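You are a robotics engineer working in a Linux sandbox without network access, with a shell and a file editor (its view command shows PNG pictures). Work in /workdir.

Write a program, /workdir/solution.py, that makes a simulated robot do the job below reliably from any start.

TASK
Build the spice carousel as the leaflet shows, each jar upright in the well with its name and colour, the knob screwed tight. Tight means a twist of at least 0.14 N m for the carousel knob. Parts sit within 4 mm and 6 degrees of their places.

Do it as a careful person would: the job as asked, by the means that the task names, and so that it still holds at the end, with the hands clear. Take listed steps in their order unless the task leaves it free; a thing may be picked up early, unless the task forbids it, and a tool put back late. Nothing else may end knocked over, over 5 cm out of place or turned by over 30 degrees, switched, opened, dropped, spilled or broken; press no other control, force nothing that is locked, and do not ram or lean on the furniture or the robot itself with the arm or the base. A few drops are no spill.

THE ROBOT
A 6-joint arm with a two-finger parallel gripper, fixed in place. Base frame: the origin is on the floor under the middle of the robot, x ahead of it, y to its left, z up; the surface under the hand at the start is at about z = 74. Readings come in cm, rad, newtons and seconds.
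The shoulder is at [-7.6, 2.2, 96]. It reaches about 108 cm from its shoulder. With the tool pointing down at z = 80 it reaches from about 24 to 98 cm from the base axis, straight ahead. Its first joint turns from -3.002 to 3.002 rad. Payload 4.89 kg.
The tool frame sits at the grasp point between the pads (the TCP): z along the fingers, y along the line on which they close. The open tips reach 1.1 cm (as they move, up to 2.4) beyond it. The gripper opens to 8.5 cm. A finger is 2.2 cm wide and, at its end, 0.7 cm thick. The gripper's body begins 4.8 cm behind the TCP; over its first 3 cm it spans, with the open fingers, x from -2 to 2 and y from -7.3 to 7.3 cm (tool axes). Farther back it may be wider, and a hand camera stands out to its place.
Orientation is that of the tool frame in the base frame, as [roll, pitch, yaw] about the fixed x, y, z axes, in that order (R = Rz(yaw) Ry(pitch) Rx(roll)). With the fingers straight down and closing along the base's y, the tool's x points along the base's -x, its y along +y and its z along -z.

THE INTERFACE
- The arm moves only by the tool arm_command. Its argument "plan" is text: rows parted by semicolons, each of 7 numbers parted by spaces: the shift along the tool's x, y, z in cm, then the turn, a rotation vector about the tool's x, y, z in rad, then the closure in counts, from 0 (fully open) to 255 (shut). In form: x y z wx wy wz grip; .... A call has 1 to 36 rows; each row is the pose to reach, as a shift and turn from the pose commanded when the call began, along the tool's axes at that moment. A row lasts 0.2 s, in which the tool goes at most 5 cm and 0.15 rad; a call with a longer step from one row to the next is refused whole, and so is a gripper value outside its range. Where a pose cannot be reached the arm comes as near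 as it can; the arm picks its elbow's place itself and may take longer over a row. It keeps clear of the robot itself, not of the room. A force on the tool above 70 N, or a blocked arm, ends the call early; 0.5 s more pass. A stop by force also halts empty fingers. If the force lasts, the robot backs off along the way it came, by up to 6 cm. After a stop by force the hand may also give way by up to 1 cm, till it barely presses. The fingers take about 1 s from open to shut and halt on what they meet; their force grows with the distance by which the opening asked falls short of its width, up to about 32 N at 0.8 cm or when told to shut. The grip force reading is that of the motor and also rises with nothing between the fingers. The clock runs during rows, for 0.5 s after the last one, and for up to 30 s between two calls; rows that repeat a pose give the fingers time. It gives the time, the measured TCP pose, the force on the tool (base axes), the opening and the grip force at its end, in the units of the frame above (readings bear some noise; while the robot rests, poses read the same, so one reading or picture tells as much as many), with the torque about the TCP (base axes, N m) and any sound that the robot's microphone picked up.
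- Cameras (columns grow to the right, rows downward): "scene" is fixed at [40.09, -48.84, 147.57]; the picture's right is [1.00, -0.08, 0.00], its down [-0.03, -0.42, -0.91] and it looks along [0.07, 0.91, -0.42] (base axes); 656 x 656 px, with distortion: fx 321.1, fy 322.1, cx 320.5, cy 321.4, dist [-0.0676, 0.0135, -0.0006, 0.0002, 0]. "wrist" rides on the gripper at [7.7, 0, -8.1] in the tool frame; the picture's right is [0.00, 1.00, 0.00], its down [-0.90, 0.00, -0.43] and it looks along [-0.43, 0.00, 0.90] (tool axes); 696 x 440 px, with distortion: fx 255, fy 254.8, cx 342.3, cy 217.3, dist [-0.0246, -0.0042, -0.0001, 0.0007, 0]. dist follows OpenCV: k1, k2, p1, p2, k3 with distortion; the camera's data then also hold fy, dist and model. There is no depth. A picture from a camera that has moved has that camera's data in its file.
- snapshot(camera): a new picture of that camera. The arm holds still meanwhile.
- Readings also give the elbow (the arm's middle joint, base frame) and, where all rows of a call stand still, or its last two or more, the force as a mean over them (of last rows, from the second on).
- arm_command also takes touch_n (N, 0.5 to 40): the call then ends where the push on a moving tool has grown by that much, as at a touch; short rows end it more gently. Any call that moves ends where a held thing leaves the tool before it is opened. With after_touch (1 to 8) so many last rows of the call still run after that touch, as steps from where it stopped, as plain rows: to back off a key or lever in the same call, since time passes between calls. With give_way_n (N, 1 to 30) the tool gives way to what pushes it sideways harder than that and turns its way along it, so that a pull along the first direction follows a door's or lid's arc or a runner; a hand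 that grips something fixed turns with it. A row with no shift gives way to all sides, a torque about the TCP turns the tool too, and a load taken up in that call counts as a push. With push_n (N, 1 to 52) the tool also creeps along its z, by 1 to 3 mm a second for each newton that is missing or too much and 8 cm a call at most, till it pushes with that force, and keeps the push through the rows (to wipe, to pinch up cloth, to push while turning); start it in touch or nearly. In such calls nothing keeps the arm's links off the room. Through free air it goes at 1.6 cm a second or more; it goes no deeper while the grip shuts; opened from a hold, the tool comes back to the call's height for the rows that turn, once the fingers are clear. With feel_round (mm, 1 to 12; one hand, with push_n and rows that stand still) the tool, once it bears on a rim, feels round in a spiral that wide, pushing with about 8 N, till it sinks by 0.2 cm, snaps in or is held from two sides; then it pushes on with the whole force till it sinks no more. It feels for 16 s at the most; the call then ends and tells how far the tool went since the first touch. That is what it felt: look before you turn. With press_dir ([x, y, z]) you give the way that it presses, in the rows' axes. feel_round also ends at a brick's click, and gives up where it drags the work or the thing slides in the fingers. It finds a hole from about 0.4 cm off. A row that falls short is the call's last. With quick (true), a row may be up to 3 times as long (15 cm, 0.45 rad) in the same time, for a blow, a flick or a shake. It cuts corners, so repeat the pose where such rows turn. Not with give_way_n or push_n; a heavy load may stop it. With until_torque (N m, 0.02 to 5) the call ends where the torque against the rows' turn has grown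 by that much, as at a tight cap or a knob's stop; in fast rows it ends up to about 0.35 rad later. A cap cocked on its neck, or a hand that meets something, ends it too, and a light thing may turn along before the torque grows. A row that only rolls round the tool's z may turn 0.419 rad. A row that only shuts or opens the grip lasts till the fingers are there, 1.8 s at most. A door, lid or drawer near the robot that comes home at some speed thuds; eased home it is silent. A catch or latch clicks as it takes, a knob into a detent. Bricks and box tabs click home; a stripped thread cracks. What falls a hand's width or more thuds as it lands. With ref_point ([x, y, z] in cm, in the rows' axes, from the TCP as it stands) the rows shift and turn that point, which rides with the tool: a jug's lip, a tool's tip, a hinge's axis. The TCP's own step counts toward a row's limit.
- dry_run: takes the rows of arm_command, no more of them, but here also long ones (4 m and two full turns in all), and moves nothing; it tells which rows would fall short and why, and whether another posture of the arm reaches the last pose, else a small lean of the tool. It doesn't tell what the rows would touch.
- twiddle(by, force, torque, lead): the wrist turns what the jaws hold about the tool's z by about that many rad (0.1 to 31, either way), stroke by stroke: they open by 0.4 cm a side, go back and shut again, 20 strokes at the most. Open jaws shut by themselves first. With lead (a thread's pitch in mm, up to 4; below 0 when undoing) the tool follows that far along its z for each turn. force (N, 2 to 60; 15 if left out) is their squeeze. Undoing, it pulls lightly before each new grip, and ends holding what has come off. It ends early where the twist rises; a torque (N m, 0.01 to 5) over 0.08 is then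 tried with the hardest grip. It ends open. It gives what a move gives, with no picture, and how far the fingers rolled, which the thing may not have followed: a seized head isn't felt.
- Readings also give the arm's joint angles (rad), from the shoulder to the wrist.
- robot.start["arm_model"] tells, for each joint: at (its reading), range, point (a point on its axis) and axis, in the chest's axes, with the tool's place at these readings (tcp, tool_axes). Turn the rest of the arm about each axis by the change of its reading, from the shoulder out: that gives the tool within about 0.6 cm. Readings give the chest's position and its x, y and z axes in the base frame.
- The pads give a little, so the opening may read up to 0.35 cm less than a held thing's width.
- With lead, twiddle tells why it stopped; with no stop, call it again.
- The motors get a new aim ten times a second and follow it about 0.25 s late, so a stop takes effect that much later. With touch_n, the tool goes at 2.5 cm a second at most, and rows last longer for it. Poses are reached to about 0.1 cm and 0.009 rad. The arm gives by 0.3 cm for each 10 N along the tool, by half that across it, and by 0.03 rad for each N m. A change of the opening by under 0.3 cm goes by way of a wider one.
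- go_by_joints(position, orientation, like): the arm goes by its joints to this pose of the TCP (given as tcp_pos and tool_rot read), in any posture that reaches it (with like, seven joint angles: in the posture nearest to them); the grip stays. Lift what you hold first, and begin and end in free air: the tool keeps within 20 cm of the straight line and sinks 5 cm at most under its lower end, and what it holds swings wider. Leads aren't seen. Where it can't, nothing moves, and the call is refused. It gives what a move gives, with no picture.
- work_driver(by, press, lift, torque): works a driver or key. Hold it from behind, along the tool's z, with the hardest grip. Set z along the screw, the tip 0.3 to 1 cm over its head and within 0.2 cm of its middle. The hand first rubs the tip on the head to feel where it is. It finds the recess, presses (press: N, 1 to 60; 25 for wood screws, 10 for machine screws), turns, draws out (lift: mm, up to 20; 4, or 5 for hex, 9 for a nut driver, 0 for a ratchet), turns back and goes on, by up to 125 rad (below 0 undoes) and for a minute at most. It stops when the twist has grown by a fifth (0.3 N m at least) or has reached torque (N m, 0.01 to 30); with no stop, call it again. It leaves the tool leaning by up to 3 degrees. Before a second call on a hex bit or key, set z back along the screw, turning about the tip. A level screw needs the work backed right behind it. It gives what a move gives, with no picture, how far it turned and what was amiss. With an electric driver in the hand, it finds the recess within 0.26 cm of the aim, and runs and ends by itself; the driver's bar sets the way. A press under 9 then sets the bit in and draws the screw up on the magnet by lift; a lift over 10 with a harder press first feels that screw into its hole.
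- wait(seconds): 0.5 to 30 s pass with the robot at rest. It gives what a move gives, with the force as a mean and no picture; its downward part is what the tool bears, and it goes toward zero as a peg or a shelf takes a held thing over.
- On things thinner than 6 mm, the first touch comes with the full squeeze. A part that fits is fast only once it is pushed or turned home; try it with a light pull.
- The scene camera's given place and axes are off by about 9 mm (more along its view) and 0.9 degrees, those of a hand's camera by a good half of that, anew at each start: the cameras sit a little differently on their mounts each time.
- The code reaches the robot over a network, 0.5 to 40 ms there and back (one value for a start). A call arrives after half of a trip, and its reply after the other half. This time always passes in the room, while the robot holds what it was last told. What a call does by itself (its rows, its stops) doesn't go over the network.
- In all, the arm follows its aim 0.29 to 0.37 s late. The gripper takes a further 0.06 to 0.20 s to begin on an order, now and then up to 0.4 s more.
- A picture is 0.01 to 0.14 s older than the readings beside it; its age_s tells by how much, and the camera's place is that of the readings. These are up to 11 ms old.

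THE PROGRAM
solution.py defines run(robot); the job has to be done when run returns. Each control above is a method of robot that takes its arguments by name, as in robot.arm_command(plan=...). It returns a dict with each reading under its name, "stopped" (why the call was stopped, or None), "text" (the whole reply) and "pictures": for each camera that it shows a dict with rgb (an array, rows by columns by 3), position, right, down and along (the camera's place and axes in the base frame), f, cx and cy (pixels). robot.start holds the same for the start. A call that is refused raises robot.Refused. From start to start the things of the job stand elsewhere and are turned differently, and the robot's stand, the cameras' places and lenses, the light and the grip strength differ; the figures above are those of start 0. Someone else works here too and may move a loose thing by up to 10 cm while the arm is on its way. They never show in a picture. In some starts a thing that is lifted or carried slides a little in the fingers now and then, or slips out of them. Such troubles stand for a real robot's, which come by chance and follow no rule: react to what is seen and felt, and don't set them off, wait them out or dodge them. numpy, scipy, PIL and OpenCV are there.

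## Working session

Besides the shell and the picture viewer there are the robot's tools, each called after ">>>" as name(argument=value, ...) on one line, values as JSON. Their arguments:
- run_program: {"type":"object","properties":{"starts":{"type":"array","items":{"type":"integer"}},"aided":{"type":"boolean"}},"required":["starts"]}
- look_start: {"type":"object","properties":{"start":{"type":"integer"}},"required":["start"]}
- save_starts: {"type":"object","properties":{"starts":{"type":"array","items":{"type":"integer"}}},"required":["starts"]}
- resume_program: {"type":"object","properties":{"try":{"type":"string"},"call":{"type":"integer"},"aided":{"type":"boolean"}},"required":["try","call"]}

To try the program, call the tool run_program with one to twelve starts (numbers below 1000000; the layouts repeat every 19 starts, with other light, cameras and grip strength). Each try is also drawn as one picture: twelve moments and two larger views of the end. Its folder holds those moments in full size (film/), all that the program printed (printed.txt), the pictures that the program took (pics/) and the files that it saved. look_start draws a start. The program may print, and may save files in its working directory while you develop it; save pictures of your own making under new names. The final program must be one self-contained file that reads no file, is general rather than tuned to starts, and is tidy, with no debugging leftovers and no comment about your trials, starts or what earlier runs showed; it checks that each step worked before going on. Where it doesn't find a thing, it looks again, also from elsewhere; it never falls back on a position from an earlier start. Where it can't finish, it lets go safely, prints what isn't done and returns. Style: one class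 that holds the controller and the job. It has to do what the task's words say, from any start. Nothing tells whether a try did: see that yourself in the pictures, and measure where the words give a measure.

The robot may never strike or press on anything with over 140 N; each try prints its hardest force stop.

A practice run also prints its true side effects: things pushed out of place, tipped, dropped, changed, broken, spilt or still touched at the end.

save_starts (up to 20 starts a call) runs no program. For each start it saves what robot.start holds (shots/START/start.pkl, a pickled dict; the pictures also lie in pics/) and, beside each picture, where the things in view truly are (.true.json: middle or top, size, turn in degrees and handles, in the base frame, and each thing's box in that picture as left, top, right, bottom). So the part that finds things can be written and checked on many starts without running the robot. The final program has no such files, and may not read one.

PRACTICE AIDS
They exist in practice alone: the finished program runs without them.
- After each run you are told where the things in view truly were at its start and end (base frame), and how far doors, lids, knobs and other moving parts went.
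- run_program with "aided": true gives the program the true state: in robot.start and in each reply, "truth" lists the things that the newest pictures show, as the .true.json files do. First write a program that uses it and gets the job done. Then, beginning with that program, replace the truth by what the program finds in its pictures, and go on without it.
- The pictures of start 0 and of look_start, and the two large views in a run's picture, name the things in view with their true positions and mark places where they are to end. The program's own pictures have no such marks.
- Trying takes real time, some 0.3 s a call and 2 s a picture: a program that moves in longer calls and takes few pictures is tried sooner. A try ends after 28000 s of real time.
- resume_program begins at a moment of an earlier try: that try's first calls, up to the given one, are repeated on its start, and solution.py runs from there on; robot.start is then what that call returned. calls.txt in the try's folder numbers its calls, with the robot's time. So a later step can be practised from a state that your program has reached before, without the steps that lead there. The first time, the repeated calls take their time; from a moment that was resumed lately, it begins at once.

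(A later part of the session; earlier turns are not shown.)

```bash
cd /workdir && cat src/00_head.py src/01_shapes.py src/10_class.py src/20_arm.py
```

```text
"""Builds the spice carousel: bearing, walnut tier, six jars, spacer, bamboo tier, six jars, knob.

Lengths are in cm and angles in rad. A pose is a 4 x 4 matrix. A part's frame has its origin in the
middle of its underside and z along its axis. Parts are found by matching their outlines to the
edges in the wrist camera's pictures.
"""
import contextlib
import functools
import itertools
from types import SimpleNamespace as Record

import cv2
import numpy as np
from scipy.ndimage import distance_transform_edt, grey_closing, label, maximum_filter, median_filter
from scipy.optimize import least_squares, linear_sum_assignment
from scipy.spatial import cKDTree
from scipy.spatial.transform import Rotation

UP = np.array([0.0, 0.0, 1.0])
TABLE_Z = 74.0
BOARD_HALF = np.array([33.25, 19.4])
BOARD_THICKNESS = 1.3

# The hand as boxes in the tool frame, mirrored in y: (x0, x1, y0, y1, z0, z1).
# Those of a finger are measured from the pad's face and from its tip.
FINGER_BOXES = np.array([(-1.1, 1.1, 0.0, 0.7, -3.8, 0.0),
                         (-0.8, 0.8, 0.0, 1.3, -4.2, -0.3),
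                         (-1.95, 1.95, -0.1, 1.6, -7.0, -3.9),
                         (-1.4, 1.4, 0.0, 3.2, -7.0, -4.3)])
BODY_BOXES = np.array([(-2.0, 2.0, -4.3, 4.3, -10.0, -4.8),
                       (-1.4, 1.4, -7.2, 7.2, -10.0, -5.0),
                       (-5.1, -2.5, -1.6, 1.6, -11.8, -7.9),
                       (5.8, 9.4, -2.3, 2.3, -12.0, -7.6),
                       (3.0, 6.0, -1.5, 1.5, -13.0, -9.5)])
SEARCH_HALF = BOARD_HALF + 20
PLAN_CELL, CLUTTER_CELL = 0.18, 0.4
UNKNOWN_HEIGHT = 23.0
NUDGE = 0.1
FIXED_POINT = 4096  # pictures are kept as 16-bit integers, to save memory
LEAST_PLAY = 0.8
UPRIGHT = np.cos(np.radians(6))
LEAST_LIFT = -0.23  # how far the upper arm may lean back over the robot's stand
LEANS = np.radians([0] + [sign * lean for lean in range(8, 137, 8) for sign in (1, -1)])
WELL_SHADE = 0.72
THREAD_TRAVEL, THREAD_PITCH_MM, KNOB_TORQUE = 0.9, 1.25, 0.22

# Ways in which a part may rest, as (tilt in degrees, height over the board), the usual ones first. With each
# group goes the likeness that settles it.
STANCES = [([(0, 0)], 0.63),
           ([(0, -1.3), (90, 0), (90, -1.3), (30, -1.3), (60, -1.3)], 0.52),
           ([(0, 3.2), (0, 14.4), (180, 0), (10, 0), (22, 0), (0, 1.2), (75, 0), (105, 0), (45, 0),
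             (0, 4.2), (90, 4.75), (0, 15.4), (90, 15.95)], 0.52)]

# All parts are turned shapes. solids and sides: (radius, from height, to height), the first for bulk and the
# second for visible flanks. rims: (radius, height, the face it bounds: 1 top, 2 rounded top, -1 bottom, 0 none).
# holes: the same for the mouths of bores. paint: the same for circles that show the part's colour. width: between
# the pads. holds: (awkwardness, height on the axis, how far up the pads from the fingertips that point lies).
WELL_CIRCLE, WELL_RADIUS, WELL_FLOOR, TIER_THICKNESS = 5.7, 2.16, 0.4, 1.55
SHAPES = {
    "foot": Record(solids=[(6.8, 0, 1.2), (3.0, 1.2, 1.7), (0.5, 1.7, 20)], sides=[(0.5, 2.4, 17.5)],
                   rims=[(6.76, 1.17, 1), (6.8, 0.1, -1)], holes=[], paint=[]),
    "tier": Record(solids=[(8.4, 0, TIER_THICKNESS), (1.4, TIER_THICKNESS, 4.2)], sides=[(1.4, 1.8, 4.0)],
                   rims=[(8.36, 1.5, 1), (8.38, 0.07, -1), (1.37, 4.14, 1)], holes=[(0.63, 4.14, 1)], paint=[],
                   width=2.8, holds=[(0, 3.1, 0.8)]),
    "jar": Record(solids=[(2, 0, 7.2)], sides=[(2.02, 1.7, 4.1), (2, 5.6, 7)], holes=[],
                  rims=[(1.95, 7.16, 1), (2, 5.46, 0), (2.02, 4.2, 0), (2.02, 1.56, 0), (1.9, 0.2, -1)],
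                  paint=[(1.5, 7.2, 1), (2, 6.3, 0), (2.02, 2.2, 0)],
                  width=4.0, holds=[(0, 5.6, 1.9), (0.2, 6.2, 1.0), (0.3, 3.6, 1.2), (0.8, 2.0, 1.2), (1.5, 1.1, 0.5),
                                    (1.5, 2.4, 0.5), (1.5, 6.2, 0.5), (1.5, 3.6, 0.5)]),
    "spacer": Record(solids=[(1.22, 0, 7)], sides=[(1.22, 0.3, 6.7)], paint=[],
                     rims=[(1.2, 6.98, 1), (1.2, 0.02, -1)], holes=[(0.64, 7, 1), (0.64, 0, -1)],
                     width=2.4, holds=[(0, 5.8, 1.0), (0.4, 6.3, 0.5), (0.5, 4.0, 0.3)]),
    "knob": Record(solids=[(1.35, 0, 0.7), (0.9, 0.7, 4.7), (1.7, 4.7, 6.6)], holes=[],
                   sides=[(0.9, 1.4, 3.9), (1.7, 5.1, 6.3)], paint=[(1.1, 6.6, 1), (1.7, 5.7, 0), (0.9, 2.6, 0)],
                   rims=[(1.66, 6.44, 2), (1.68, 4.9, -1), (1.35, 0.08, -1)],
                   width=3.4, holds=[(0, 5.7, 1.1), (0.5, 5.7, 0.5)]),
    "bearing": Record(solids=[(1.7, 0, 1.4)], sides=[(1.7, 0.2, 1.2)], paint=[(1.2, 1.4, 1), (1.7, 0.7, 0)],
                      rims=[(1.66, 1.36, 1), (1.66, 0.04, -1)], holes=[(0.64, 1.4, 1), (0.64, 0, -1)],
                      width=3.4, holds=[(0, 0.9, 0.5), (0.15, 1.1, 0.45)]),
}

# The tiers' wells as on the leaflet, anticlockwise from the front, and the colours of things from above in a
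# light that shows the board as BOARD_COLOUR.
WELLS = {"walnut tier": ["garlic", "pepper", "thyme", "sage", "mint", "rosemary"],
         "bamboo tier": ["sumac", "juniper", "paprika", "cumin", "turmeric", "cloves"]}
KINDS = {"foot": "foot", "bearing": "bearing", "spacer": "spacer", "knob": "knob",
         **{tier: "tier" for tier in WELLS}, **{jar: "jar" for jars in WELLS.values() for jar in jars}}
STACK = {"foot": 0, "bearing": 1.8, "walnut tier": 3.2, "spacer": 7.4, "bamboo tier": 14.4, "knob": 18.6}
STEPS = [["bearing"], ["walnut tier"], WELLS["walnut tier"], ["spacer"], ["bamboo tier"], WELLS["bamboo tier"], ["knob"]]
BOARD_COLOUR = (162, 142, 115)
COLOURS = {"garlic": (227, 236, 238), "pepper": (49, 52, 54), "thyme": (65, 140, 76), "sage": (144, 152, 159),
           "mint": (53, 161, 162), "rosemary": (119, 80, 175), "sumac": (220, 150, 188),
           "juniper": (52, 101, 195), "paprika": (193, 56, 53), "cumin": (216, 127, 38),
           "turmeric": (224, 207, 54), "cloves": (112, 74, 47), "bearing": (150, 120, 45), "knob": (45, 47, 50)}


class SpiceCarousel:
    """The arm's controller, its eyes and the job."""

    class Trouble(Exception):
        """A step did not go as planned."""

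    def __init__(self, robot):
        self.robot = robot
        self.random = np.random.default_rng(0)
        self.read(robot.start)
        self.aim = self.tool.copy()
        self.opening = self.width
        self.measure_arm(robot.start)
        self.camera_seat = np.linalg.inv(self.tool) @ self.camera_pose(robot.start["pictures"]["wrist"])
        self.mount, self.gain = np.eye(4), np.ones(3)
        self.board = self.clutter = None
        self.parts = {}
        self.fitted = ["foot"]
        self.mishaps = []
        self.held = self.grip = self.taken_from = None
        self.hand_skins = {}
        self.shapes = {kind: self.make_shape(kind) for kind in SHAPES}

    # ------------------------------------------------------------------ geometry

    @staticmethod
    def pose(position=(0, 0, 0), turn=(0, 0, 0)):
        """Poses from positions and rotation vectors."""
        position, turn = np.broadcast_arrays(np.asarray(position, float), np.asarray(turn, float))
        pose = np.tile(np.eye(4), position.shape[:-1] + (1, 1))
        pose[..., :3, :3] = Rotation.from_rotvec(turn.copy()).as_matrix()
        pose[..., :3, 3] = position
        return pose

    @staticmethod
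    def shifted(pose, shift):
        pose = pose.copy()
        pose[..., :3, 3] += shift
        return pose

    @staticmethod
    def to_world(pose, points):
        return points @ np.swapaxes(pose[..., :3, :3], -1, -2) + (
            pose[:3, 3] if pose.ndim == 2 else pose[:, None, :3, 3])

    @staticmethod
    def to_local(pose, points):
        return (points - pose[:3, 3]) @ pose[:3, :3]

    @staticmethod
    def unit(vectors):
        return vectors / (np.linalg.norm(vectors, axis=-1, keepdims=True) + 1e-12)

    @staticmethod
    def heading(angle):
        return np.stack([np.cos(angle), np.sin(angle), np.zeros_like(angle)], -1)

    @staticmethod
    def step(start, end):
        """Shift and rotation vector from one pose to another, in the axes of the first."""
        change = np.linalg.inv(start) @ end
        return change[..., :3, 3], Rotation.from_matrix(change[..., :3, :3]).as_rotvec()

    def pointing_down(self, position, yaw, lean=0.0):
        """The tool with its camera on the side opposite yaw; lean swings the fingers toward yaw."""
        return self.pose(position, np.multiply.outer(yaw, UP)) @ self.pose(turn=(0, np.pi - lean, 0))

    # ------------------------------------------------------------------ kinematics

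    def measure_arm(self, start):
        model = start["arm_model"]
        point, axis = np.array(model["point"]), np.array(model["axis"])
        self.base = point[0] + start["chest position"]
        self.upper_arm = np.linalg.norm(np.cross(point[3] - point[1], axis[1]))
        self.forearm = np.linalg.norm(np.cross(point[4] - point[3], axis[1]))
        self.wrist_offset = (point[5] - point[0]) @ axis[1]
        self.wrist_length = abs((point[6] - point[4]) @ axis[5])
        self.hand_length = (model["tcp"] - point[5]) @ axis[6]
        self.limits = np.delete(model["range"], 2, axis=0)

    def joints(self, pose):
        """The six joint angles for tool poses, elbow up, and the reach that is left to spare."""
        along = pose[..., :3, 2]
        wrist = pose[..., :3, 3] - self.hand_length * along - self.base
        radius = np.maximum(np.hypot(wrist[..., 0], wrist[..., 1]), self.wrist_offset)
        pan = np.arctan2(wrist[..., 1], wrist[..., 0]) - np.arcsin(self.wrist_offset / radius)
        ahead, left = self.heading(pan), self.heading(pan + np.pi / 2)
        link = self.unit(np.cross(along, left))
        end = wrist - self.wrist_length * link
        out, up = np.sum(end * ahead, -1), end[..., 2]
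        a, b, span = self.upper_arm, self.forearm, np.hypot(out, up)
        elbow = np.arccos(np.clip((span ** 2 - a * a - b * b) / (2 * a * b), -1, 1))
        lift = np.arctan2(out, up) - np.arctan2(b * np.sin(elbow), a + b * np.cos(elbow))
        pitch = lift + elbow + np.arctan2(link[..., 2], np.sum(link * ahead, -1))
        swing = np.arccos(np.clip(np.sum(along * left, -1), -1, 1))
        roll = np.arctan2(np.sum(link * pose[..., :3, 1], -1), -np.sum(link * pose[..., :3, 0], -1))
        return np.stack([pan, lift, elbow, pitch, swing, roll], -1), a + b - span

    def links(self, joints):
        """For each row of joint angles, the tool's pose, and the forearm and wrist as line segments."""
        lift, elbow, pitch, swing, roll = joints.T[1:, :, None]
        ahead, left = self.heading(joints[:, 0]), self.heading(joints[:, 0] + np.pi / 2)
        middle = self.base + self.upper_arm * (np.sin(lift) * ahead + np.cos(lift) * UP)
        end = middle + self.forearm * (np.sin(lift + elbow) * ahead + np.cos(lift + elbow) * UP)
        rise = pitch - lift - elbow
        link = np.cos(rise) * ahead + np.sin(rise) * UP
        along = np.cos(swing) * left + np.sin(swing) * (np.sin(rise) * ahead - np.cos(rise) * UP)
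        corner = end + self.wrist_offset * left
        wrist = corner + self.wrist_length * link
        across = -np.cos(roll) * link - np.sin(roll) * np.cross(along, link)
        tools = self.pose(wrist + self.hand_length * along)
        tools[:, :3, :3] = np.dstack([across, np.cross(along, across), along])
        return tools, np.moveaxis([(middle, end), (end - 3 * left, corner), (corner - 3 * link, wrist),
                                   (wrist - 3 * along, wrist + 5 * along)], 2, 0)

    def reachable(self, pose, spare=0.4):
        joints, left = self.joints(pose)
        margin = np.array([0.9, 0.1, 0.0, 0.1, 0.5, 0.1])
        inside = (joints > self.limits[:, 0] + margin) & (joints < self.limits[:, 1] - margin)
        return inside.all(-1) & (left > spare) & (joints[..., 1] > LEAST_LIFT) & (joints[..., 2] < 2.65) & (joints[..., 4] > 0.45)

    # ------------------------------------------------------------------ moving

    def read(self, reply):
        self.reply = reply
        self.tool = self.pose(reply["tcp_pos"], Rotation.from_euler("xyz", reply["tool_rot"]).as_rotvec())
        self.width = reply["grip_width"]

    def command(self, poses, **options):
        """Goes through the poses, one a row. Returns why the arm stopped early, or None."""
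        closure = np.interp(self.opening, (0, 2.49, 4.05, 6.26, 8.5), (250, 180, 135, 70, 0))
        for first in range(0, len(poses), 36):
            batch = np.array(poses[first:first + 36])
            rows = np.hstack(self.step(self.aim, batch))
            plan = "; ".join(" ".join(f"{v:.4f}" for v in row) + f" {closure:.0f}" for row in rows)
            self.read(self.robot.arm_command(plan=plan, **options))
            shift, turn = self.step(batch[-1], self.tool)
            if self.reply["stopped"] or np.linalg.norm(shift) > 0.8 or np.linalg.norm(turn) > 0.05:
                self.aim = self.tool.copy()
                return self.reply["stopped"] or "the arm fell short"
            self.aim = batch[-1] @ self.pose(0.3 * shift, 0.3 * turn)
        return None

    def require(self, stop):
        if stop:
            raise self.Trouble(stop)

    def line(self, goal, stride=3.0, **options):
        """Goes straight to the goal, by stride cm a row."""
        shift, turn = self.step(self.aim, goal)
        rows = int(max(np.linalg.norm(shift) / stride, np.linalg.norm(turn) / 0.12)) + 1
        share = np.arange(1, rows + 1)[:, None] / rows
        return self.command(self.aim @ self.pose(share * shift, share * turn), **options)

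    def set_opening(self, opening):
        self.opening = opening
        self.command([self.aim] * 4)

    def sweep(self, stations, stride):
        """The poses along a path that is straight in joint space between the stations."""
        poses = []
        for start, end in zip(stations, stations[1:]):
            if poses and np.allclose(start, end):
                continue
            a, b = self.joints(start)[0], self.joints(end)[0]
            share = np.linspace(0, 1, 25)
            coarse = self.links(a + np.outer(share, b - a))[0]
            shift, turn = self.step(coarse[:-1], coarse[1:])
            effort = np.maximum(np.linalg.norm(shift, axis=1) / stride, np.linalg.norm(turn, axis=1) / 0.125)
            effort = np.r_[0, np.cumsum(effort + 1e-9)]
            even = np.interp(np.linspace(0, effort[-1], int(effort[-1]) + 2), effort, share)
            poses += [*self.links(a + np.outer(even, b - a))[0][1:-1], end]
        return poses

    def raised(self, pose, height):
        """The pose lifted to at least this height, and drawn in or out as far as the reach demands."""
        pose = self.shifted(pose, UP * max(height - pose[2, 3], 0))
        inward = self.unit((self.base - pose[:3, 3]) * (1, 1, 0))
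        for _ in range(40):
            joints, spare = self.joints(pose)
            if spare > 0.3 and joints[1] > LEAST_LIFT - 0.01:
                break
            pose = self.shifted(pose, -inward if spare > 0.3 else inward)
        return pose
```

```bash
cd /workdir && cat src/60_plan.py src/70_hand.py
```

```text
    # ------------------------------------------------------------------ planning

    def grip_on(self, shape, lean, hold):
        """The tool's pose in the frame of a part that it holds across the axis."""
        height, inset = hold
        toward_low_corner = 0.4 * np.sin(2 * lean) * (shape.height < 5)
        pad = np.array([toward_low_corner, 0, self.tip_reach(shape.width) - inset])
        return self.pointing_down(height * UP, 0.0, lean) @ self.pose(-pad)

    def grips_on(self, shape):
        """All ways to hold a part, as (awkwardness, grip), the easiest first. A jar can also be held by its ends."""
        grips = [(penalty, self.grip_on(shape, lean, hold)) for penalty, *hold in shape.holds for lean in LEANS]
        if shape.kind == "jar":
            pad = self.pose((1.2 - self.tip_reach(shape.height)) * UP)
            grips += [(1.5, self.pose(shape.height / 2 * UP, (turn, 0, 0)) @ pad) for turn in (np.pi / 2, -np.pi / 2)]
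        return grips

    @staticmethod
    def span(shape, grip):
        """The distance between the pads in this grip."""
        return shape.height if abs(grip[2, 1]) > 0.7 else shape.width

    def rise(self, shape, pose):
        """How far a part has to go up from this pose to be in free air."""
        foot = self.parts["foot"]
        lowest = self.to_local(foot.pose, self.to_world(pose, shape.skin))[:, 2].min()
        away = np.linalg.norm(self.to_local(foot.pose, pose[:3, 3])[:2])
        return foot.shape.height + 1.2 - lowest if away < 1 else 8.5 - min(lowest, 0)

    def above(self, tools, height):
        """Tool poses drawn up by this height, at first along the pads' faces."""
        across = tools[..., :3, 1]
        return self.shifted(tools, height * UP - min(height, 3.5) * across[..., 2:] * across)

    def rate(self, part, pose, grip):
        """The tool poses all round the axis of the part at this pose, and how awkward each is."""
        rolls = np.radians(np.arange(0, 360, 10 if pose[2, 2] > 0.99 else 3))
        tools = pose @ self.pose(turn=rolls[:, None] * UP) @ grip
        rise = self.rise(part.shape, pose)
        joints, spare = self.joints(tools)
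        tilt = np.arccos(np.clip(-tools[:, 2, 2], -1, 1))
        costs = 2 * tilt ** 2 + 4 * tools[:, 2, 1] ** 2 + 0.5 * np.exp(-np.maximum(spare, 0))
        costs += 0.03 * abs(joints[:, 5] - self.joints(self.aim)[0][5])
        for mishap in self.mishaps:
            away = np.c_[(tools - mishap)[:, :2, 3] / 4, self.step(mishap, tools)[1] / 0.5]
            costs += np.exp(-np.sum(away ** 2, 1))
        usable = (tilt < 1.15) & self.reachable(tools) & self.reachable(self.above(tools, rise))
        for share, weight in ((0, 1.0), (0.35, 0.3), (1, 0.3)):
            if usable.any():
                bulk = self.bulk(self.above(tools[usable], share * rise), self.span(part.shape, grip) + LEAST_PLAY)
                gaps = self.gaps(bulk, self.others(part))
                costs[usable] += weight * np.exp(-2 * np.maximum(gaps, 0)).sum(1)
                usable[usable] = gaps.min(1) > (-0.05 if part is self.held else 0.12)
        return tools, np.where(usable, costs, np.inf)

    def plan(self, part, goals, grips=None):
        """The least awkward way to take the part and put it at one of the goals, given as (cost, pose)."""
        best = Record(part=part, cost=np.inf)
        for penalty, grip in grips or self.grips_on(part.shape):
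            if penalty > best.cost:
                break
            tools, taking = self.rate(part, part.pose, grip)
            for cost, goal in goals:
                if penalty + cost + taking.min() < best.cost:
                    putting = self.rate(part, goal, grip)[1]
                    total = penalty + cost + taking + (putting if part.shape.kind == "tier" else putting.min())
                    if total.min() < best.cost:
                        best = Record(part=part, cost=total.min(), tool=tools[total.argmin()], goal=goal, final=False)
        return best

    def opening_for(self, plan, span):
        """How wide to come down on the part: wide where there is room, less so off the board."""
        openings = span + np.linspace(LEAST_PLAY, 2.0 if self.on_board(self.middle(plan.part)) else 1.2, 3)
        gaps = [self.gaps(self.bulk(plan.tool[None], opening), self.others(plan.part)) for opening in openings]
        return openings[np.argmin([np.exp(-3 * gap).sum() for gap in gaps] - 0.2 * openings)]

    def place_of(self, name):
        """Where the part belongs."""
        for tier, jars in WELLS.items():
            if name in jars:
                return self.parts[tier].pose @ self.pose(self.well_place(jars.index(name)))
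        return self.shifted(self.board, self.parts["foot"].pose[:3, 3] + STACK[name] * UP - self.board[:3, 3])

    def free_spots(self, part):
        """Roomy places within easy reach where the part can stand on the board, as (cost, pose)."""
        margin = part.shape.radius + 3
        x, y = np.meshgrid(*(np.arange(margin - half, half - margin, 1.0) for half in BOARD_HALF))
        points = self.to_world(self.board, np.c_[x.ravel(), y.ravel(), np.zeros(x.size)])
        room = np.minimum(self.distance_to(self.parts.values(), points + UP),
                          np.linalg.norm(points - self.parts["foot"].pose[:3, 3], axis=1) - 11) - part.shape.radius
        reach = np.linalg.norm((points - self.base)[:, :2], axis=1)
        costs = np.where(room > 2, 3 / (2 + abs(room)), np.inf) + 0.04 * np.maximum(abs(reach - 65) - 15, 0)
        costs += 0.005 * np.linalg.norm(points - self.middle(part), axis=1)
        spots = []
        while len(spots) < 8 and np.isfinite(costs.min()):
            point = points[costs.argmin()]
            spots.append((costs.min(), self.shifted(self.board, point - self.board[:3, 3])))
            costs[np.linalg.norm(points - point, axis=1) < 7] = np.inf
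        return spots

    def free_beds(self, part):
        """Places where the part can lie and be stood up from, as (cost, pose)."""
        beds = []
        grips = [self.grip_on(part.shape, lean, part.shape.holds[-1][1:]) for lean in (-0.85, 0.85)]
        lying = self.pose(part.shape.radius * UP, (0, np.pi / 2, 0)) @ self.pose(-part.shape.height / 2 * UP)
        for (cost, spot), yaw in itertools.product(self.free_spots(part)[:4], np.arange(0, 2 * np.pi, np.pi / 4)):
            bed = spot @ self.pose(turn=yaw * UP) @ lying
            beds.append((3 + cost + min(self.rate(part, bed, grip)[1].min() for grip in grips), bed))
        return sorted(beds, key=lambda bed: bed[0])[:16]

    def plan_stopover(self, part):
        """A plan to stand the part on a free spot or, where that is too awkward, to lay it on a bed."""
        plan = self.plan(part, self.free_spots(part))
        if plan.cost < 6 or part.pose[2, 2] > 0.8:
            return plan
        return min(plan, self.plan(part, self.free_beds(part)), key=lambda plan: plan.cost)

    def plan_move(self, part):
        """A plan to bring the part to its place, or to a stopover if it is not upright or that makes it much easier."""
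        if part.pose[2, 2] < UPRIGHT:
            return self.plan_stopover(part)
        goal = [(0, self.place_of(part.name))]
        grips = [(penalty, grip) for penalty, grip in self.grips_on(part.shape) if part.name != "knob" or grip[2, 2] < -0.999]
        direct = self.plan(part, goal, grips)
        direct.final = True
        if direct.cost < 3:
            return direct
        stopover = self.plan_stopover(part)
        here, part.pose = part.pose, goal[0][1]
        unavoidable = self.plan(part, goal, grips).cost
        part.pose = here
        return stopover if stopover.cost + unavoidable + 0.5 < direct.cost else direct

    def gets_shut_off(self, part):
        """Whether the upper tier, once it is on and full, would be in the way of taking the part."""
        upper = Record(solids=[(self.shapes["tier"].radius, 0, 7.6)], height=7.6, size=self.shapes["tier"].size)
        parts, self.parts = self.parts, {name: self.parts[name] for name in self.fitted}
        now = self.plan(part, [(0, part.pose)]).cost
        self.parts["bamboo tier"] = Record(shape=upper, pose=self.place_of("bamboo tier"))
        later = self.plan(part, [(0, part.pose)]).cost
        self.parts = parts
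        return later > now + 2

    def loose(self):
        return [part for part in self.parts.values() if part.name not in self.fitted and part is not self.held]

    def next_plan(self, step):
        """What to move next for this step: first what would be in the way or shut off, then the step's parts."""
        loose = self.loose()
        small = [part for part in loose if part.shape.kind != "tier"]
        first = []
        if step == ["walnut tier"]:
            rod = self.parts["foot"].pose[:2, 3]
            first = [part for part in loose if part.name not in step and np.linalg.norm(
                self.to_world(part.pose, part.shape.skin)[:, :2] - rod, axis=1).min() < self.shapes["tier"].radius + 0.4]
        if step == ["spacer"]:
            first = [part for part in small if part.name not in step and self.gets_shut_off(part)]
        due = sorted((part for part in loose if part.name in step),
                     key=lambda part: -np.linalg.norm(self.place_of(part.name)[:3, 3] - self.base))
        wanted = first or due
        neighbours = sorted((part for part in small if 0 < self.distance_to(wanted, self.middle(part)) < 10),
                            key=lambda part: self.distance_to(wanted, self.middle(part)))
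        for plan in itertools.chain(map(self.plan_stopover if first else self.plan_move, wanted),
                                    map(self.plan_stopover, neighbours)):
            if np.isfinite(plan.cost):
                return plan
        raise self.Trouble(f"there is no way to take the {wanted[0].name}")

    # ------------------------------------------------------------------ handling

    def confirm(self, part, views):
        """Adds a picture to the views, and checks by it that the part and its neighbours are still there."""
        views.append(self.snap())
        self.forget_moved(views[-1:])
        if not (self.follow(part, views[-1:]) and self.follow(part, views)):
            self.parts.pop(part.name, None)
        if self.missing():
            raise self.Trouble("the parts are not where they were")

    def edge_past(self, tool, span):
        """When a finger beside the part has met something, narrows the fingers and goes on down."""
        if self.tool[2, 3] < tool[2, 3] + 1.6:
            self.line(self.shifted(self.aim, 0.2 * UP))
            self.set_opening(span + 0.45)
            self.line(tool, 0.15, touch_n=4)
        if self.tool[2, 3] > tool[2, 3] + 0.7:
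            raise self.Trouble("something is in the way of the fingers")

    def take(self, plan):
        """Comes down on the part, looking at it on the way, grips it and lifts it."""
        part = plan.part
        grip = np.linalg.inv(part.pose) @ plan.tool
        rise, span = self.rise(part.shape, part.pose), self.span(part.shape, grip)
        self.opening = self.opening_for(plan, span)
        self.travel(self.above(plan.tool, rise))
        views = []
        self.confirm(part, views)
        self.require(self.line(self.above(part.pose @ grip, 3.0), 1.0, touch_n=6))
        self.confirm(part, views)
        if self.line(part.pose @ grip, 0.4, touch_n=4):
            self.edge_past(part.pose @ grip, span)
        self.set_opening(0.0)
        part.pose = self.shifted(part.pose, -self.to_local(self.tool, self.middle(part))[1] * self.tool[:3, 1])
        self.held, self.grip, self.taken_from = part, np.linalg.inv(part.pose) @ self.tool, part.pose
        if not self.holds():
            raise self.Trouble(f"the fingers did not close on the {part.name}")
        gripping = self.aim
        stop = self.line(self.above(gripping, 3.0), 0.5, touch_n=12)
        if stop and self.holds():
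            self.line(gripping, 0.2)
            self.release()
        self.require(stop or self.line(self.above(gripping, max(rise, 3.0)), 1.5))

    def ways_down(self, goal, final):
        """The tool poses that put the held part at the goal, and their costs. The knob needs room to turn."""
        tools, costs = self.rate(self.held, goal, self.grip)
        if final and self.held.shape.kind == "tier":
            costs[1:] = np.inf
        if final and self.held.name == "knob":
            costs += self.joints(tools)[0][:, 5]
        return tools, costs

    def carry(self, goal, final):
        """Brings the held part to just above its goal, anew if it slides much. Returns the tool's final height."""
        part = self.held
        rise = self.rise(part.shape, goal)
        height = rise - 0.7 if final and part.name in STACK else 1.8
        self.gauge_held(self.snap())
        tools, costs = self.ways_down(goal, final)
        for _ in range(3):
            best = costs.argmin()
            if np.isinf(costs[best]):
                break
            self.travel(self.above(tools[best], rise))
            self.require(self.line(self.shifted(tools[best], height * UP), 1.0, touch_n=6))
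            view = self.snap()
            self.gauge_held(view)
            if final:
                self.follow_carousel([view])
                goal = self.place_of(part.name)
            tools, costs = self.ways_down(goal, final)
            if np.isfinite(costs[best]):
                self.require(self.line(self.shifted(tools[best], height * UP), 0.1, touch_n=6))
                return tools[best][2, 3]
            self.require(self.line(self.above(self.aim, rise - height), 1.5))
        raise self.Trouble(f"the {part.name} cannot be put down as it sits in the hand")

    def sink(self, height, stride, touch):
        """Straight down to this height, or to a touch. Returns whether there was one."""
        return bool(self.line(self.shifted(self.aim, (height - self.aim[2, 3]) * UP), stride, touch_n=touch))

    def insert(self, seat, slack):
        """Lowers the held part until it bears with the tool at this height, feeling its way where it catches."""
        for attempt in range(9):
            way = self.aim[2, 3] - seat
            if way < 1.2 or not self.sink(seat + 0.4, min(way / 8, 0.5), 7):
                self.sink(seat - 0.6, 0.06, 6 if attempt else 3)
            if self.tool[2, 3] - seat > max(slack, way - 0.1):
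                self.command([self.aim] * 3, push_n=9, feel_round=4, press_dir=(-self.aim[2, :3]).tolist())
                self.aim = self.tool.copy()
            if not self.holds():
                break
            if self.tool[2, 3] <= seat + slack:
                return
        raise self.Trouble(f"the {self.held.name} does not go down")

    def release(self):
        self.set_opening(max(self.span(self.held.shape, self.grip), self.width) + LEAST_PLAY)
        self.held = None

    def let_go(self):
        """Opens the fingers and draws the hand up into free air. Returns a picture taken on the way."""
        part, releasing = self.held, self.aim
        part.pose = self.held_pose()
        self.release()
        self.require(self.line(self.above(releasing, 3.5), 0.8))
        view = self.snap()
        self.require(self.line(self.above(releasing, max(self.rise(part.shape, part.pose), 4.0)), 2.0))
        return view

    def turn_back(self, tier):
        """Turns the tier, by its hub or the held jar in its well, to face as on the leaflet if it has crept round."""
        place = self.place_of(tier.name)
        crept = self.step(place, tier.pose)[1] * UP
        if abs(crept[2]) > np.radians(2):
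            back = place @ self.pose(turn=-crept) @ np.linalg.inv(place)
            if not self.line(self.shifted(back @ self.aim, 0.05 * UP), 0.06, touch_n=4):
                tier.pose = back @ tier.pose

    def set_aside(self, goal):
        """Puts the held part down on a free place."""
        part = self.held
        seat = self.carry(goal, False)
        if not self.sink(seat + 0.5, 0.25, 5):
            self.sink(seat - 1.0, 0.08, 3)
        if self.tool[2, 3] > seat + 1.0:
            raise self.Trouble(f"something is under the {part.name}")
        views = [self.let_go()]
        part.pose = goal @ self.pose(turn=self.step(goal, part.pose)[1] * UP * (part.shape.kind == "tier"))
        if not self.follow(part, views):
            raise self.Trouble(f"the {part.name} did not stay where it was put")

    def put_home(self):
        """Puts the held part at its place and checks that it is there."""
        part = self.held
        seat = self.carry(self.place_of(part.name), True)
        if part.name == "knob":
            self.screw(seat)
            self.fitted.append(part.name)
            self.let_go()
            return
        self.insert(seat, 0.6)
        if part.shape.kind == "jar":
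            self.turn_back(self.landmark())
        if part.shape.kind == "tier":
            self.gauge_held(self.snap())
            self.turn_back(part)
        views = [self.let_go()]
        self.follow_carousel(views)
        part.pose = self.place_of(part.name)
        if not self.is_home(part, views):
            raise self.Trouble(f"the {part.name} does not sit at its place")
        self.fitted.append(part.name)

    def twiddle(self, turn):
        """Turns the knob stroke by stroke. Returns whether it came to be tight."""
        self.read(self.robot.twiddle(by=turn, lead=np.sign(turn).item() * THREAD_PITCH_MM,
                                     torque=KNOB_TORQUE * (1 if turn > 0 else 2)))
        self.aim = self.tool.copy()
        return "torque asked for" in (self.reply["stopped"] or "")

    def screw(self, seat):
        """Starts the held knob on its thread and screws it tight. One that jams on the way is taken off again."""
        knob = self.held
        self.insert(seat + THREAD_TRAVEL, 0.22)
        for _ in range(2):
            self.command(self.aim @ self.pose(turn=np.linspace(0.2, 2.4, 12)[:, None] * UP), push_n=5, until_torque=0.15)
            self.aim = self.tool.copy()
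        if not self.line(self.shifted(self.aim, 0.6 * UP), 0.05, touch_n=3):
            raise self.Trouble("the knob did not take the thread")
        tight = any(self.twiddle(20) for _ in range(5)) and self.twiddle(2)
        knob.pose = place = self.place_of("knob")
        views = [self.snap()]
        self.search(knob, views, (0.03, 0.03, 0.5, 0, 0, 0))
        self.refine(knob, views, (0.03, 0.03, 0.2, 0, 0, 0))
        self.grip = np.linalg.inv(knob.pose) @ self.tool
        if not tight or knob.pose[2, 3] > place[2, 3] + 0.45:
            for _ in range(4):
                self.twiddle(-20)
                if self.holds():
                    break
            raise self.Trouble("the knob does not screw home")
```

```bash
cd /workdir && cat src/65_track.py src/80_job.py src/99_run.py; cat devtail.py; cat faults.py
```

```text
    # ------------------------------------------------------------------ keeping track

    def take_stock(self):
        """Surveys the table, once more with the hand turned otherwise if that fails, and looks closer at fallen parts."""
        try:
            self.survey(0.0)
        except (self.Trouble, self.robot.Refused):
            self.mount, self.board, self.clutter, self.parts = np.eye(4), None, None, {}
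            self.survey(0.3)
        for part in self.loose():
            if part.pose[2, 2] < UPRIGHT:
                self.look_closer(part)

    def survey(self, twist):
        """Finds the board, calibrates the camera over it, and finds the parts and what stands round them."""
        self.find_board()
        views = self.look_over_board(twist)
        middle = self.to_world(self.board, np.array([-20.0, 0, 0]))
        views += self.look([(middle, 36, self.bearing(middle) + yaw + twist, slant)
                            for yaw, slant in ((2.6, 0), (1.3, 0.45), (0, -0.4), (-1.3, 0.45), (-2.6, 0))])
        self.calibrate(views)
        self.measure_board(views)
        self.find(views)
        self.find_missing()
        self.map_clutter(views)
        self.refine_mount(views + self.look_round(middle, 22))

    def look_closer(self, part):
        views = self.look_round(self.middle(part), 26)
        del self.parts[part.name]
        self.find(views)
        self.parts.setdefault(part.name, part)

    def look_round(self, point, distance):
        return self.look([(point, distance, self.bearing(point) + yaw, slant)
                          for yaw, slant in ((-1.2, 0.45), (-0.6, 0.0), (0, 0.45), (1.2, 0.45), (0.6, -0.3))])

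    def find_missing(self):
        """Looks all over the board and round it for the parts whose places are not known."""
        for twist, lenience in ((0.6, 0.0), (-0.6, 0.08)):
            if self.missing():
                views = self.look_over_board(twist)
                self.forget_moved(views)
                self.find(views, lenience)
        if self.missing():
            raise self.Trouble("cannot find " + ", ".join(self.missing()))

    def follow(self, part, views):
        """Fits a part anew close to where it was. Returns whether it is there."""
        turn = 0.05 * (part.shape.kind == "tier")
        if part.name in self.fitted[1:]:
            spread, axes = np.array([0.15, 0.15, 0.02, 0.03, 0.03, turn]), np.eye(3)
        elif part.pose[2, 2] > 0.9999:
            spread, axes = np.array([0.15, 0.15, 0.01, 0, 0, turn]), np.eye(3)
        else:
            axes = part.pose[:3, :3]
            tilts = 0.03 * (abs(axes[2, :2]) ** 2 + 0.1 + (part.shape.height < 5))
            spread = np.r_[0.15 - 0.13 * abs(axes[2]), tilts, turn]
        before = part.pose
        for boldness in (0, 1, 3) if views else ():
            part.pose = before
            if boldness:
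                self.search(part, views, boldness * spread, axes)
            self.refine(part, views, spread, axes)
            if self.agreement(part, views)[0] > 0.5:
                return True
        part.pose = before
        return False

    def landmark(self):
        """The part by which the carousel is located: the foot or, once there is one, the top tier."""
        return [self.parts[name] for name in self.fitted if KINDS[name] in ("foot", "tier")][-1]

    def restack(self):
        """Derives the poses of the fitted parts from the landmark. A small shift is only its play on the rod."""
        landmark, foot = self.landmark(), self.parts["foot"]
        shift = (landmark.pose - foot.pose)[:3, 3] * (1, 1, 0)
        if np.linalg.norm(shift) > 0.3:
            foot.pose = self.shifted(foot.pose, shift)
        for name in self.fitted[1:]:
            if name != landmark.name:
                self.parts[name].pose = self.place_of(name)

    def follow_carousel(self, views):
        """Notes how the top tier has tilted and turned, and whether the whole carousel has been nudged."""
        landmark = self.landmark()
        landmark.pose = self.shifted(landmark.pose, (self.place_of(landmark.name) - landmark.pose)[:3, 3])
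        if self.agreement(landmark, views)[1] > 0.2 and not self.follow(landmark, views):
            raise self.Trouble("the carousel is not where it was")
        self.restack()

    def find_carousel(self, views):
        """Locates the carousel anew, if the pictures show it clearly elsewhere than it was thought to be."""
        landmark, foot = self.landmark(), self.parts["foot"]
        fits = [(max(self.agreement(landmark, views)[0] + 0.05, 0.5), landmark.pose, foot.pose)]
        plan_at = functools.lru_cache(None)(functools.partial(self.edge_plan, views))
        for guess in self.guesses(plan_at, landmark.shape, 0, STACK[landmark.name])[:3]:
            sixths = np.round(self.step(self.board, guess)[1] / (np.pi / 3))
            landmark.pose = guess @ self.pose(turn=-sixths * np.pi / 3)
            self.restack()
            if self.follow(landmark, views):
                fits.append((self.agreement(landmark, views)[0], landmark.pose, fits[0][2]))
        _, pose, foot.pose = max(fits, key=lambda fit: fit[0])
        landmark.pose = pose
        self.restack()

    def forget_moved(self, views):
        """Forgets the loose parts that the pictures should show and do not."""
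        for part in self.loose():
            near = [view for view in self.best_views(self.middle(part), views, 4)
                    if np.linalg.norm(self.middle(part) - view.pose[:3, 3]) < (32 if len(views) == 1 else 50)]
            agreement, amount = self.agreement(part, near)
            if amount > 0.35 and agreement < (0.25 if len(near) == 1 else 0.4) and not self.follow(part, near):
                del self.parts[part.name]

    def is_home(self, part, views):
        """Whether the pictures show the part at its place."""
        place = self.place_of(part.name)
        if not self.follow(part, self.best_views(self.middle(part), views) or views):
            return False
        shift, turn = self.step(place, part.pose)
        angle = np.linalg.norm(turn if part.shape.kind == "tier" else part.pose[:3, 2] - place[:3, 2])
        return np.linalg.norm(shift) < 0.4 and angle < np.radians(5)

    def held_pose(self):
        return self.tool @ np.linalg.inv(self.grip)

    def holds(self):
        """Whether the opening is that of the part that should be in the hand."""
        return abs(self.width + 0.1 - self.span(self.held.shape, self.grip)) < 0.45

    def gauge_held(self, view):
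        """Checks how the part sits between the pads, and takes note if it has slid or swung."""
        part = self.held
        part.pose = expected = self.held_pose()
        middle, axes = self.middle(part), self.tool[:3, :3]
        pads = self.tool @ self.pose((self.tip_reach(self.width) - 0.8) * UP)
        fits = []
        for boldness, swing in ((0, 0), (1, 0), (2, 0), (4, 0), *((4, angle) for angle in np.linspace(-1.25, 1.25, 6))):
            if swing and max(fit[0] for fit in fits) > 0.4:
                break
            part.pose = pads @ self.pose(turn=(0, swing, 0)) @ np.linalg.inv(pads) @ expected
            if boldness:
                self.search(part, [view], boldness * np.array([0.2, 0.02, 0.2, 0.003, 0.06, 0.01]), axes)
            self.refine(part, [view], (0.1, 0.05, 0.1, 0.005, 0.03, 0.02), axes)
            fits.append((self.agreement(part, [view])[0] - 0.02 * boldness, part.pose))
            if fits[-1][0] > 0.7:
                break
        agreement, part.pose = max(fits, key=lambda fit: fit[0])
        shift, ray = self.middle(part) - middle, self.unit(middle - view.pose[:3, 3])
        swing = np.linalg.norm(self.step(expected, part.pose)[1][:3 if part.shape.kind == "tier" else 2])
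        unmoved = np.linalg.norm(shift - 0.6 * (shift @ ray) * ray) < 0.13 and swing < 0.12 / part.shape.size
        if unmoved or agreement < 0.4:
            part.pose = expected
        self.grip = np.linalg.inv(part.pose) @ self.tool
        if not self.holds():
            raise self.Trouble(f"the {part.name} is not in the hand")

    # ------------------------------------------------------------------ the job

    def back_off(self):
        """Lets go of what is not properly held, and goes up until the hand is in free air."""
        if self.held and not self.holds():
            del self.parts[self.held.name]
            self.release()
        poses = np.array([self.above(self.aim, height) for height in range(24)])
        poses = poses[:max(np.sum(self.joints(poses)[1] > 0.2), 1)]
        self.line(poses[np.argmax(np.minimum(self.clearance(poses), 1.0))], 1.0, touch_n=15)

    def recover(self, step, mishap):
        """After a mishap: gets clear, looks again how things stand, and frees the hand."""
        spot = mishap[:3, 3] * (1, 1, 0) + (TABLE_Z + 5) * UP
        self.back_off()
        if self.held and self.held.shape.kind == "tier":  # it would block the view
            self.free_hand()
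        views = self.look_round(spot, 34)
        self.forget_moved(views)
        for name in set(step) & set(self.missing()):
            part = Record(name=name, shape=self.shapes[KINDS[name]], pose=self.place_of(name))
            if self.follow(part, views) and self.likeness(part, views) > 0.55 and part.name == name:
                self.parts[name] = part
        self.find(views)
        if np.linalg.norm(self.landmark().pose[:2, 3] - spot[:2]) < 15:
            self.find_carousel(views)
        self.find_missing()
        for part in self.loose():
            if part.name in step and part.name != "knob" and self.is_home(part, views):
                self.fitted.append(part.name)
        if self.held:
            self.free_hand()

    def free_hand(self):
        """Puts the held part down where that is easiest."""
        part = self.held
        goals = self.free_spots(part) + [(1.5, self.taken_from)] + (self.free_beds(part) if part.shape.height > 5 else [])
        self.set_aside(min(goals, key=lambda goal: goal[0] + self.rate(part, goal[1], self.grip)[1].min())[1])

    def fit_one(self, step):
        """Works until one more part of this step is at its place. After a mishap, the hand comes in another way."""
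        count, reason = len(self.fitted), "the parts do not come within easy reach"
        self.mishaps, dealt_with = [], 0
        for _ in range(15):
            try:
                if len(self.mishaps) > dealt_with:
                    self.recover(step, self.mishaps[dealt_with])
                    dealt_with = len(self.mishaps)
                if len(self.fitted) == count:
                    plan = self.next_plan(step)
                    self.take(plan)
                    if plan.final:
                        self.put_home()
                    else:
                        self.set_aside(plan.goal)
                if len(self.fitted) > count:
                    return
            except (self.Trouble, self.robot.Refused) as trouble:
                reason = str(trouble)
                self.mishaps.append(self.aim)
        raise self.Trouble(reason)

    def withdraw(self):
        """Leaves the hand empty and clear of the work. A part with no place to go is let down where it is."""
        self.back_off()
        with contextlib.suppress(self.Trouble, self.robot.Refused):
            if self.held:
                self.free_hand()
        if self.held:
            self.sink(TABLE_Z, 0.2, 3)
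            self.release()
        self.back_off()
        self.travel(self.raised(self.aim, TABLE_Z + 38))

    def run(self):
        try:
            self.take_stock()
            for step in STEPS:
                while not set(step) <= set(self.fitted):
                    self.fit_one(step)
            print("The carousel is built and its knob is tight.")
        except Exception as trouble:
            undone = ", ".join(name for step in STEPS for name in step if name not in self.fitted)
            print(f"Stopped: {trouble}. Not fitted: {undone}.")
        try:
            self.withdraw()
        except (self.Trouble, self.robot.Refused) as trouble:
            print(f"The hand is not clear: {trouble}.")


def run(robot):
    SpiceCarousel(robot).run()


# ---- dev wrapper
import pickle as _pk, time as _tm, traceback as _tb
np.set_printoptions(precision=2,suppress=True,linewidth=200)
_F=open('trace.txt','w')
def _p(*a): print(*a,file=_F,flush=True)
class _Rob:
    def __init__(s,r): s.r=r;s.start=r.start;s.Refused=r.Refused;s.n=0
    def __getattr__(s,k):
        def f(**kw):
            o=getattr(s.r,k)(**kw);s.n+=1
            if k!='snapshot':
                _p(f"  #{s.n} {k[:4]}",kw.get('plan','').count(';')+1,{a:b for a,b in kw.items() if a not in('plan','press_dir')} or '','t',o['time_s'],o['tcp_pos'],'F',o['contact_force'],'w',o['grip_width'],(o['stopped'] or '').replace('the force on the tool changed by as much as was asked','TOUCH').split('; the commanded')[0])
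                if k=='twiddle' or 'feel_round' in kw or 'sound' in o['text'] or 'heard' in o['text']: _p('     TEXT',[l for l in o['text'].split('\n') if l.split(':')[0] not in ('time_s','tcp_pos','tool_rot','contact_force','grip_width','gripper_force','joint angles','elbow','chest position','chest axes','moment','stopped','mean force') and 'joints allow' not in l])
            return o
        return f
class _Dev(SpiceCarousel):
    log=[];T={}
    def snap(self):
        r=self.robot.snapshot(camera="wrist"); p=r["pictures"]["wrist"]
        self.T={t['name']:t for t in r.get('truth') or []}
        q=dict(p);q['rgb']=cv2.imencode('.jpg',np.asarray(p['rgb']),[1,97,7,0x111111])[1]
        self.log.append(dict(pic=q,tool=self.tool,width=self.width,truth=r.get('truth'),board=self.board,mount=self.mount,gain=self.gain,call=self.robot.n,
            parts={n:(x.pose,n in self.fitted) for n,x in self.parts.items()},held=self.held and self.held.name,grip=self.grip))
        _p(f"  #{self.robot.n} snap {len(self.log)-1}")
        return self.view_of(p)
    def command(self,poses,**k):
        r=super().command(poses,**k);_F.seek(_F.tell()-1);_p(' off',self.tool[:3,3]-poses[-1][:3,3],f"{np.degrees(np.linalg.norm(self.step(self.tool,poses[-1])[1])):.1f}");return r
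    def err(self,part,views):
        t=[t for k,t in self.T.items() if part.name in k];a,m=self.agreement(part,views)
        return f"{part.name} a{a:.2f} m{m:.2f} at {self.middle(part)} tilt {np.degrees(np.arccos(min(part.pose[2,2],1))):.1f}"+(f" yaw {np.degrees(np.arctan2(part.pose[1,0],part.pose[0,0])):.1f}" if 'tier' in part.name else '')+(f" err {self.middle(part)-t[0]['centre']} T{t[0]['tilt']}" if t else '')
    def follow(self,part,views,*a,**k):
        r=super().follow(part,views,*a,**k);_p('    follow',r,self.err(part,views));return r
    def gauge_held(self,view):
        g=np.linalg.inv(self.grip)
        try: return super().gauge_held(view)
        finally:
            h=np.linalg.inv(self.grip);_p('    gauge',self.err(self.held,[view]),'d',h[:3,3]-g[:3,3],np.degrees(h[:3,2]-g[:3,2]))
    def take(self,plan):
        part=plan.part
        g=np.linalg.inv(part.pose)@plan.tool
        _p('TAKE',part.name,f"cost {plan.cost:.1f} lean {np.degrees(np.arccos(np.clip(-g[2,2],-1,1))):.0f} tilt {np.degrees(np.arccos(min(1,-plan.tool[2,2]))):.0f} goal {plan.goal[:3,3]} {plan.goal[:3,2]} {'' if plan.final else 'STOPOVER'} span {self.span(part.shape,g)}");return super().take(plan)
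    def find(self,views,*a,**k):
        m=self.missing();r=super().find(views,*a,**k)
        _p('FIND',[(n,round(float(self.agreement(self.parts[n],self.best_views(self.middle(self.parts[n]),views))[0]),2),self.middle(self.parts[n]).round(1).tolist(),round(float(self.parts[n].pose[2,2]),2)) for n in m if n in self.parts],'missing',self.missing());return r
    def fit_one(self,step):
        try: return super().fit_one(step)
        except Exception: _p(_tb.format_exc());raise
    def take_stock(self):
        try: return super().take_stock()
        except Exception: _p(_tb.format_exc());raise
    class Trouble(Exception):
        def __init__(s,m): super().__init__(m);_p('TROUBLE',m)
def run(robot):
    c=_Dev(_Rob(robot));t=_tm.time()
    try: c.run()
    except Exception: _p(_tb.format_exc());print(_tb.format_exc()[-400:])
    finally: _pk.dump(c.log,open('log.pkl','wb'));_p('END real',round(_tm.time()-t),'cpu',round(_tm.process_time()),'MB',__import__('resource').getrusage(0).ru_maxrss//1024)

# ---- fault injection (dev only)
import os as _os
_p('cwd',_os.getcwd())
_SC=[{'walnut tier':'shift','mint':'transit','spacer':'tilt','cumin':'over'},{},
     {'sage':'over','bamboo tier':'transit','knob':'over'},{},
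     {'bearing':'shift','pepper':'shift','spacer':'shift','bamboo tier':'over','turmeric':'shift'},{},{},{}]
_carry,_travel,_init=_Dev.carry,_Dev.travel,_Dev.__init__
def _i(self,robot):
    _init(self,robot)
    for k in range(99):
        try: _os.mkdir(f'/tmp/fault{k}');break
        except OSError: pass
    else: k=int(np.asarray(robot.start['pictures']['wrist']['rgb']).sum())
    self.faults=dict(_SC[k%len(_SC)]);self.now=None;_p('FAULTS',k,self.faults)
def _drop(self):
    self.set_opening(self.width+1.5);self.set_opening(0);raise self.Trouble('INJECTED drop')
def _c(self,goal,final):
    f=self.faults.pop(self.held.name,None) if final else None
    if f: _p('FAULT',f)
    if f=='tilt':
        self.line(self.aim@self.pose(turn=(0,.7 if (self.aim@self.pose(turn=(0,.7,0)))[2,2]<(self.aim@self.pose(turn=(0,-.7,0)))[2,2] else -.7,0)));_drop(self)
    if f=='shift':
        for n in self.fitted: self.parts[n].pose=self.shifted(self.parts[n].pose,np.array([-2.,-1.5,0])*(1 if self.held.shape.kind=='jar' else 2))
        goal=self.place_of(self.held.name)
    self.now=f
    return _carry(self,goal,final)
def _t(self,goal):
    f,self.now=self.now,None
    if f=='transit':
        w=self.way_to(goal);self.command(w[:len(w)//2]);_drop(self)
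    _travel(self,goal)
    if f=='over': _drop(self)
_Dev.carry,_Dev.travel,_Dev.__init__=_c,_t,_i
```

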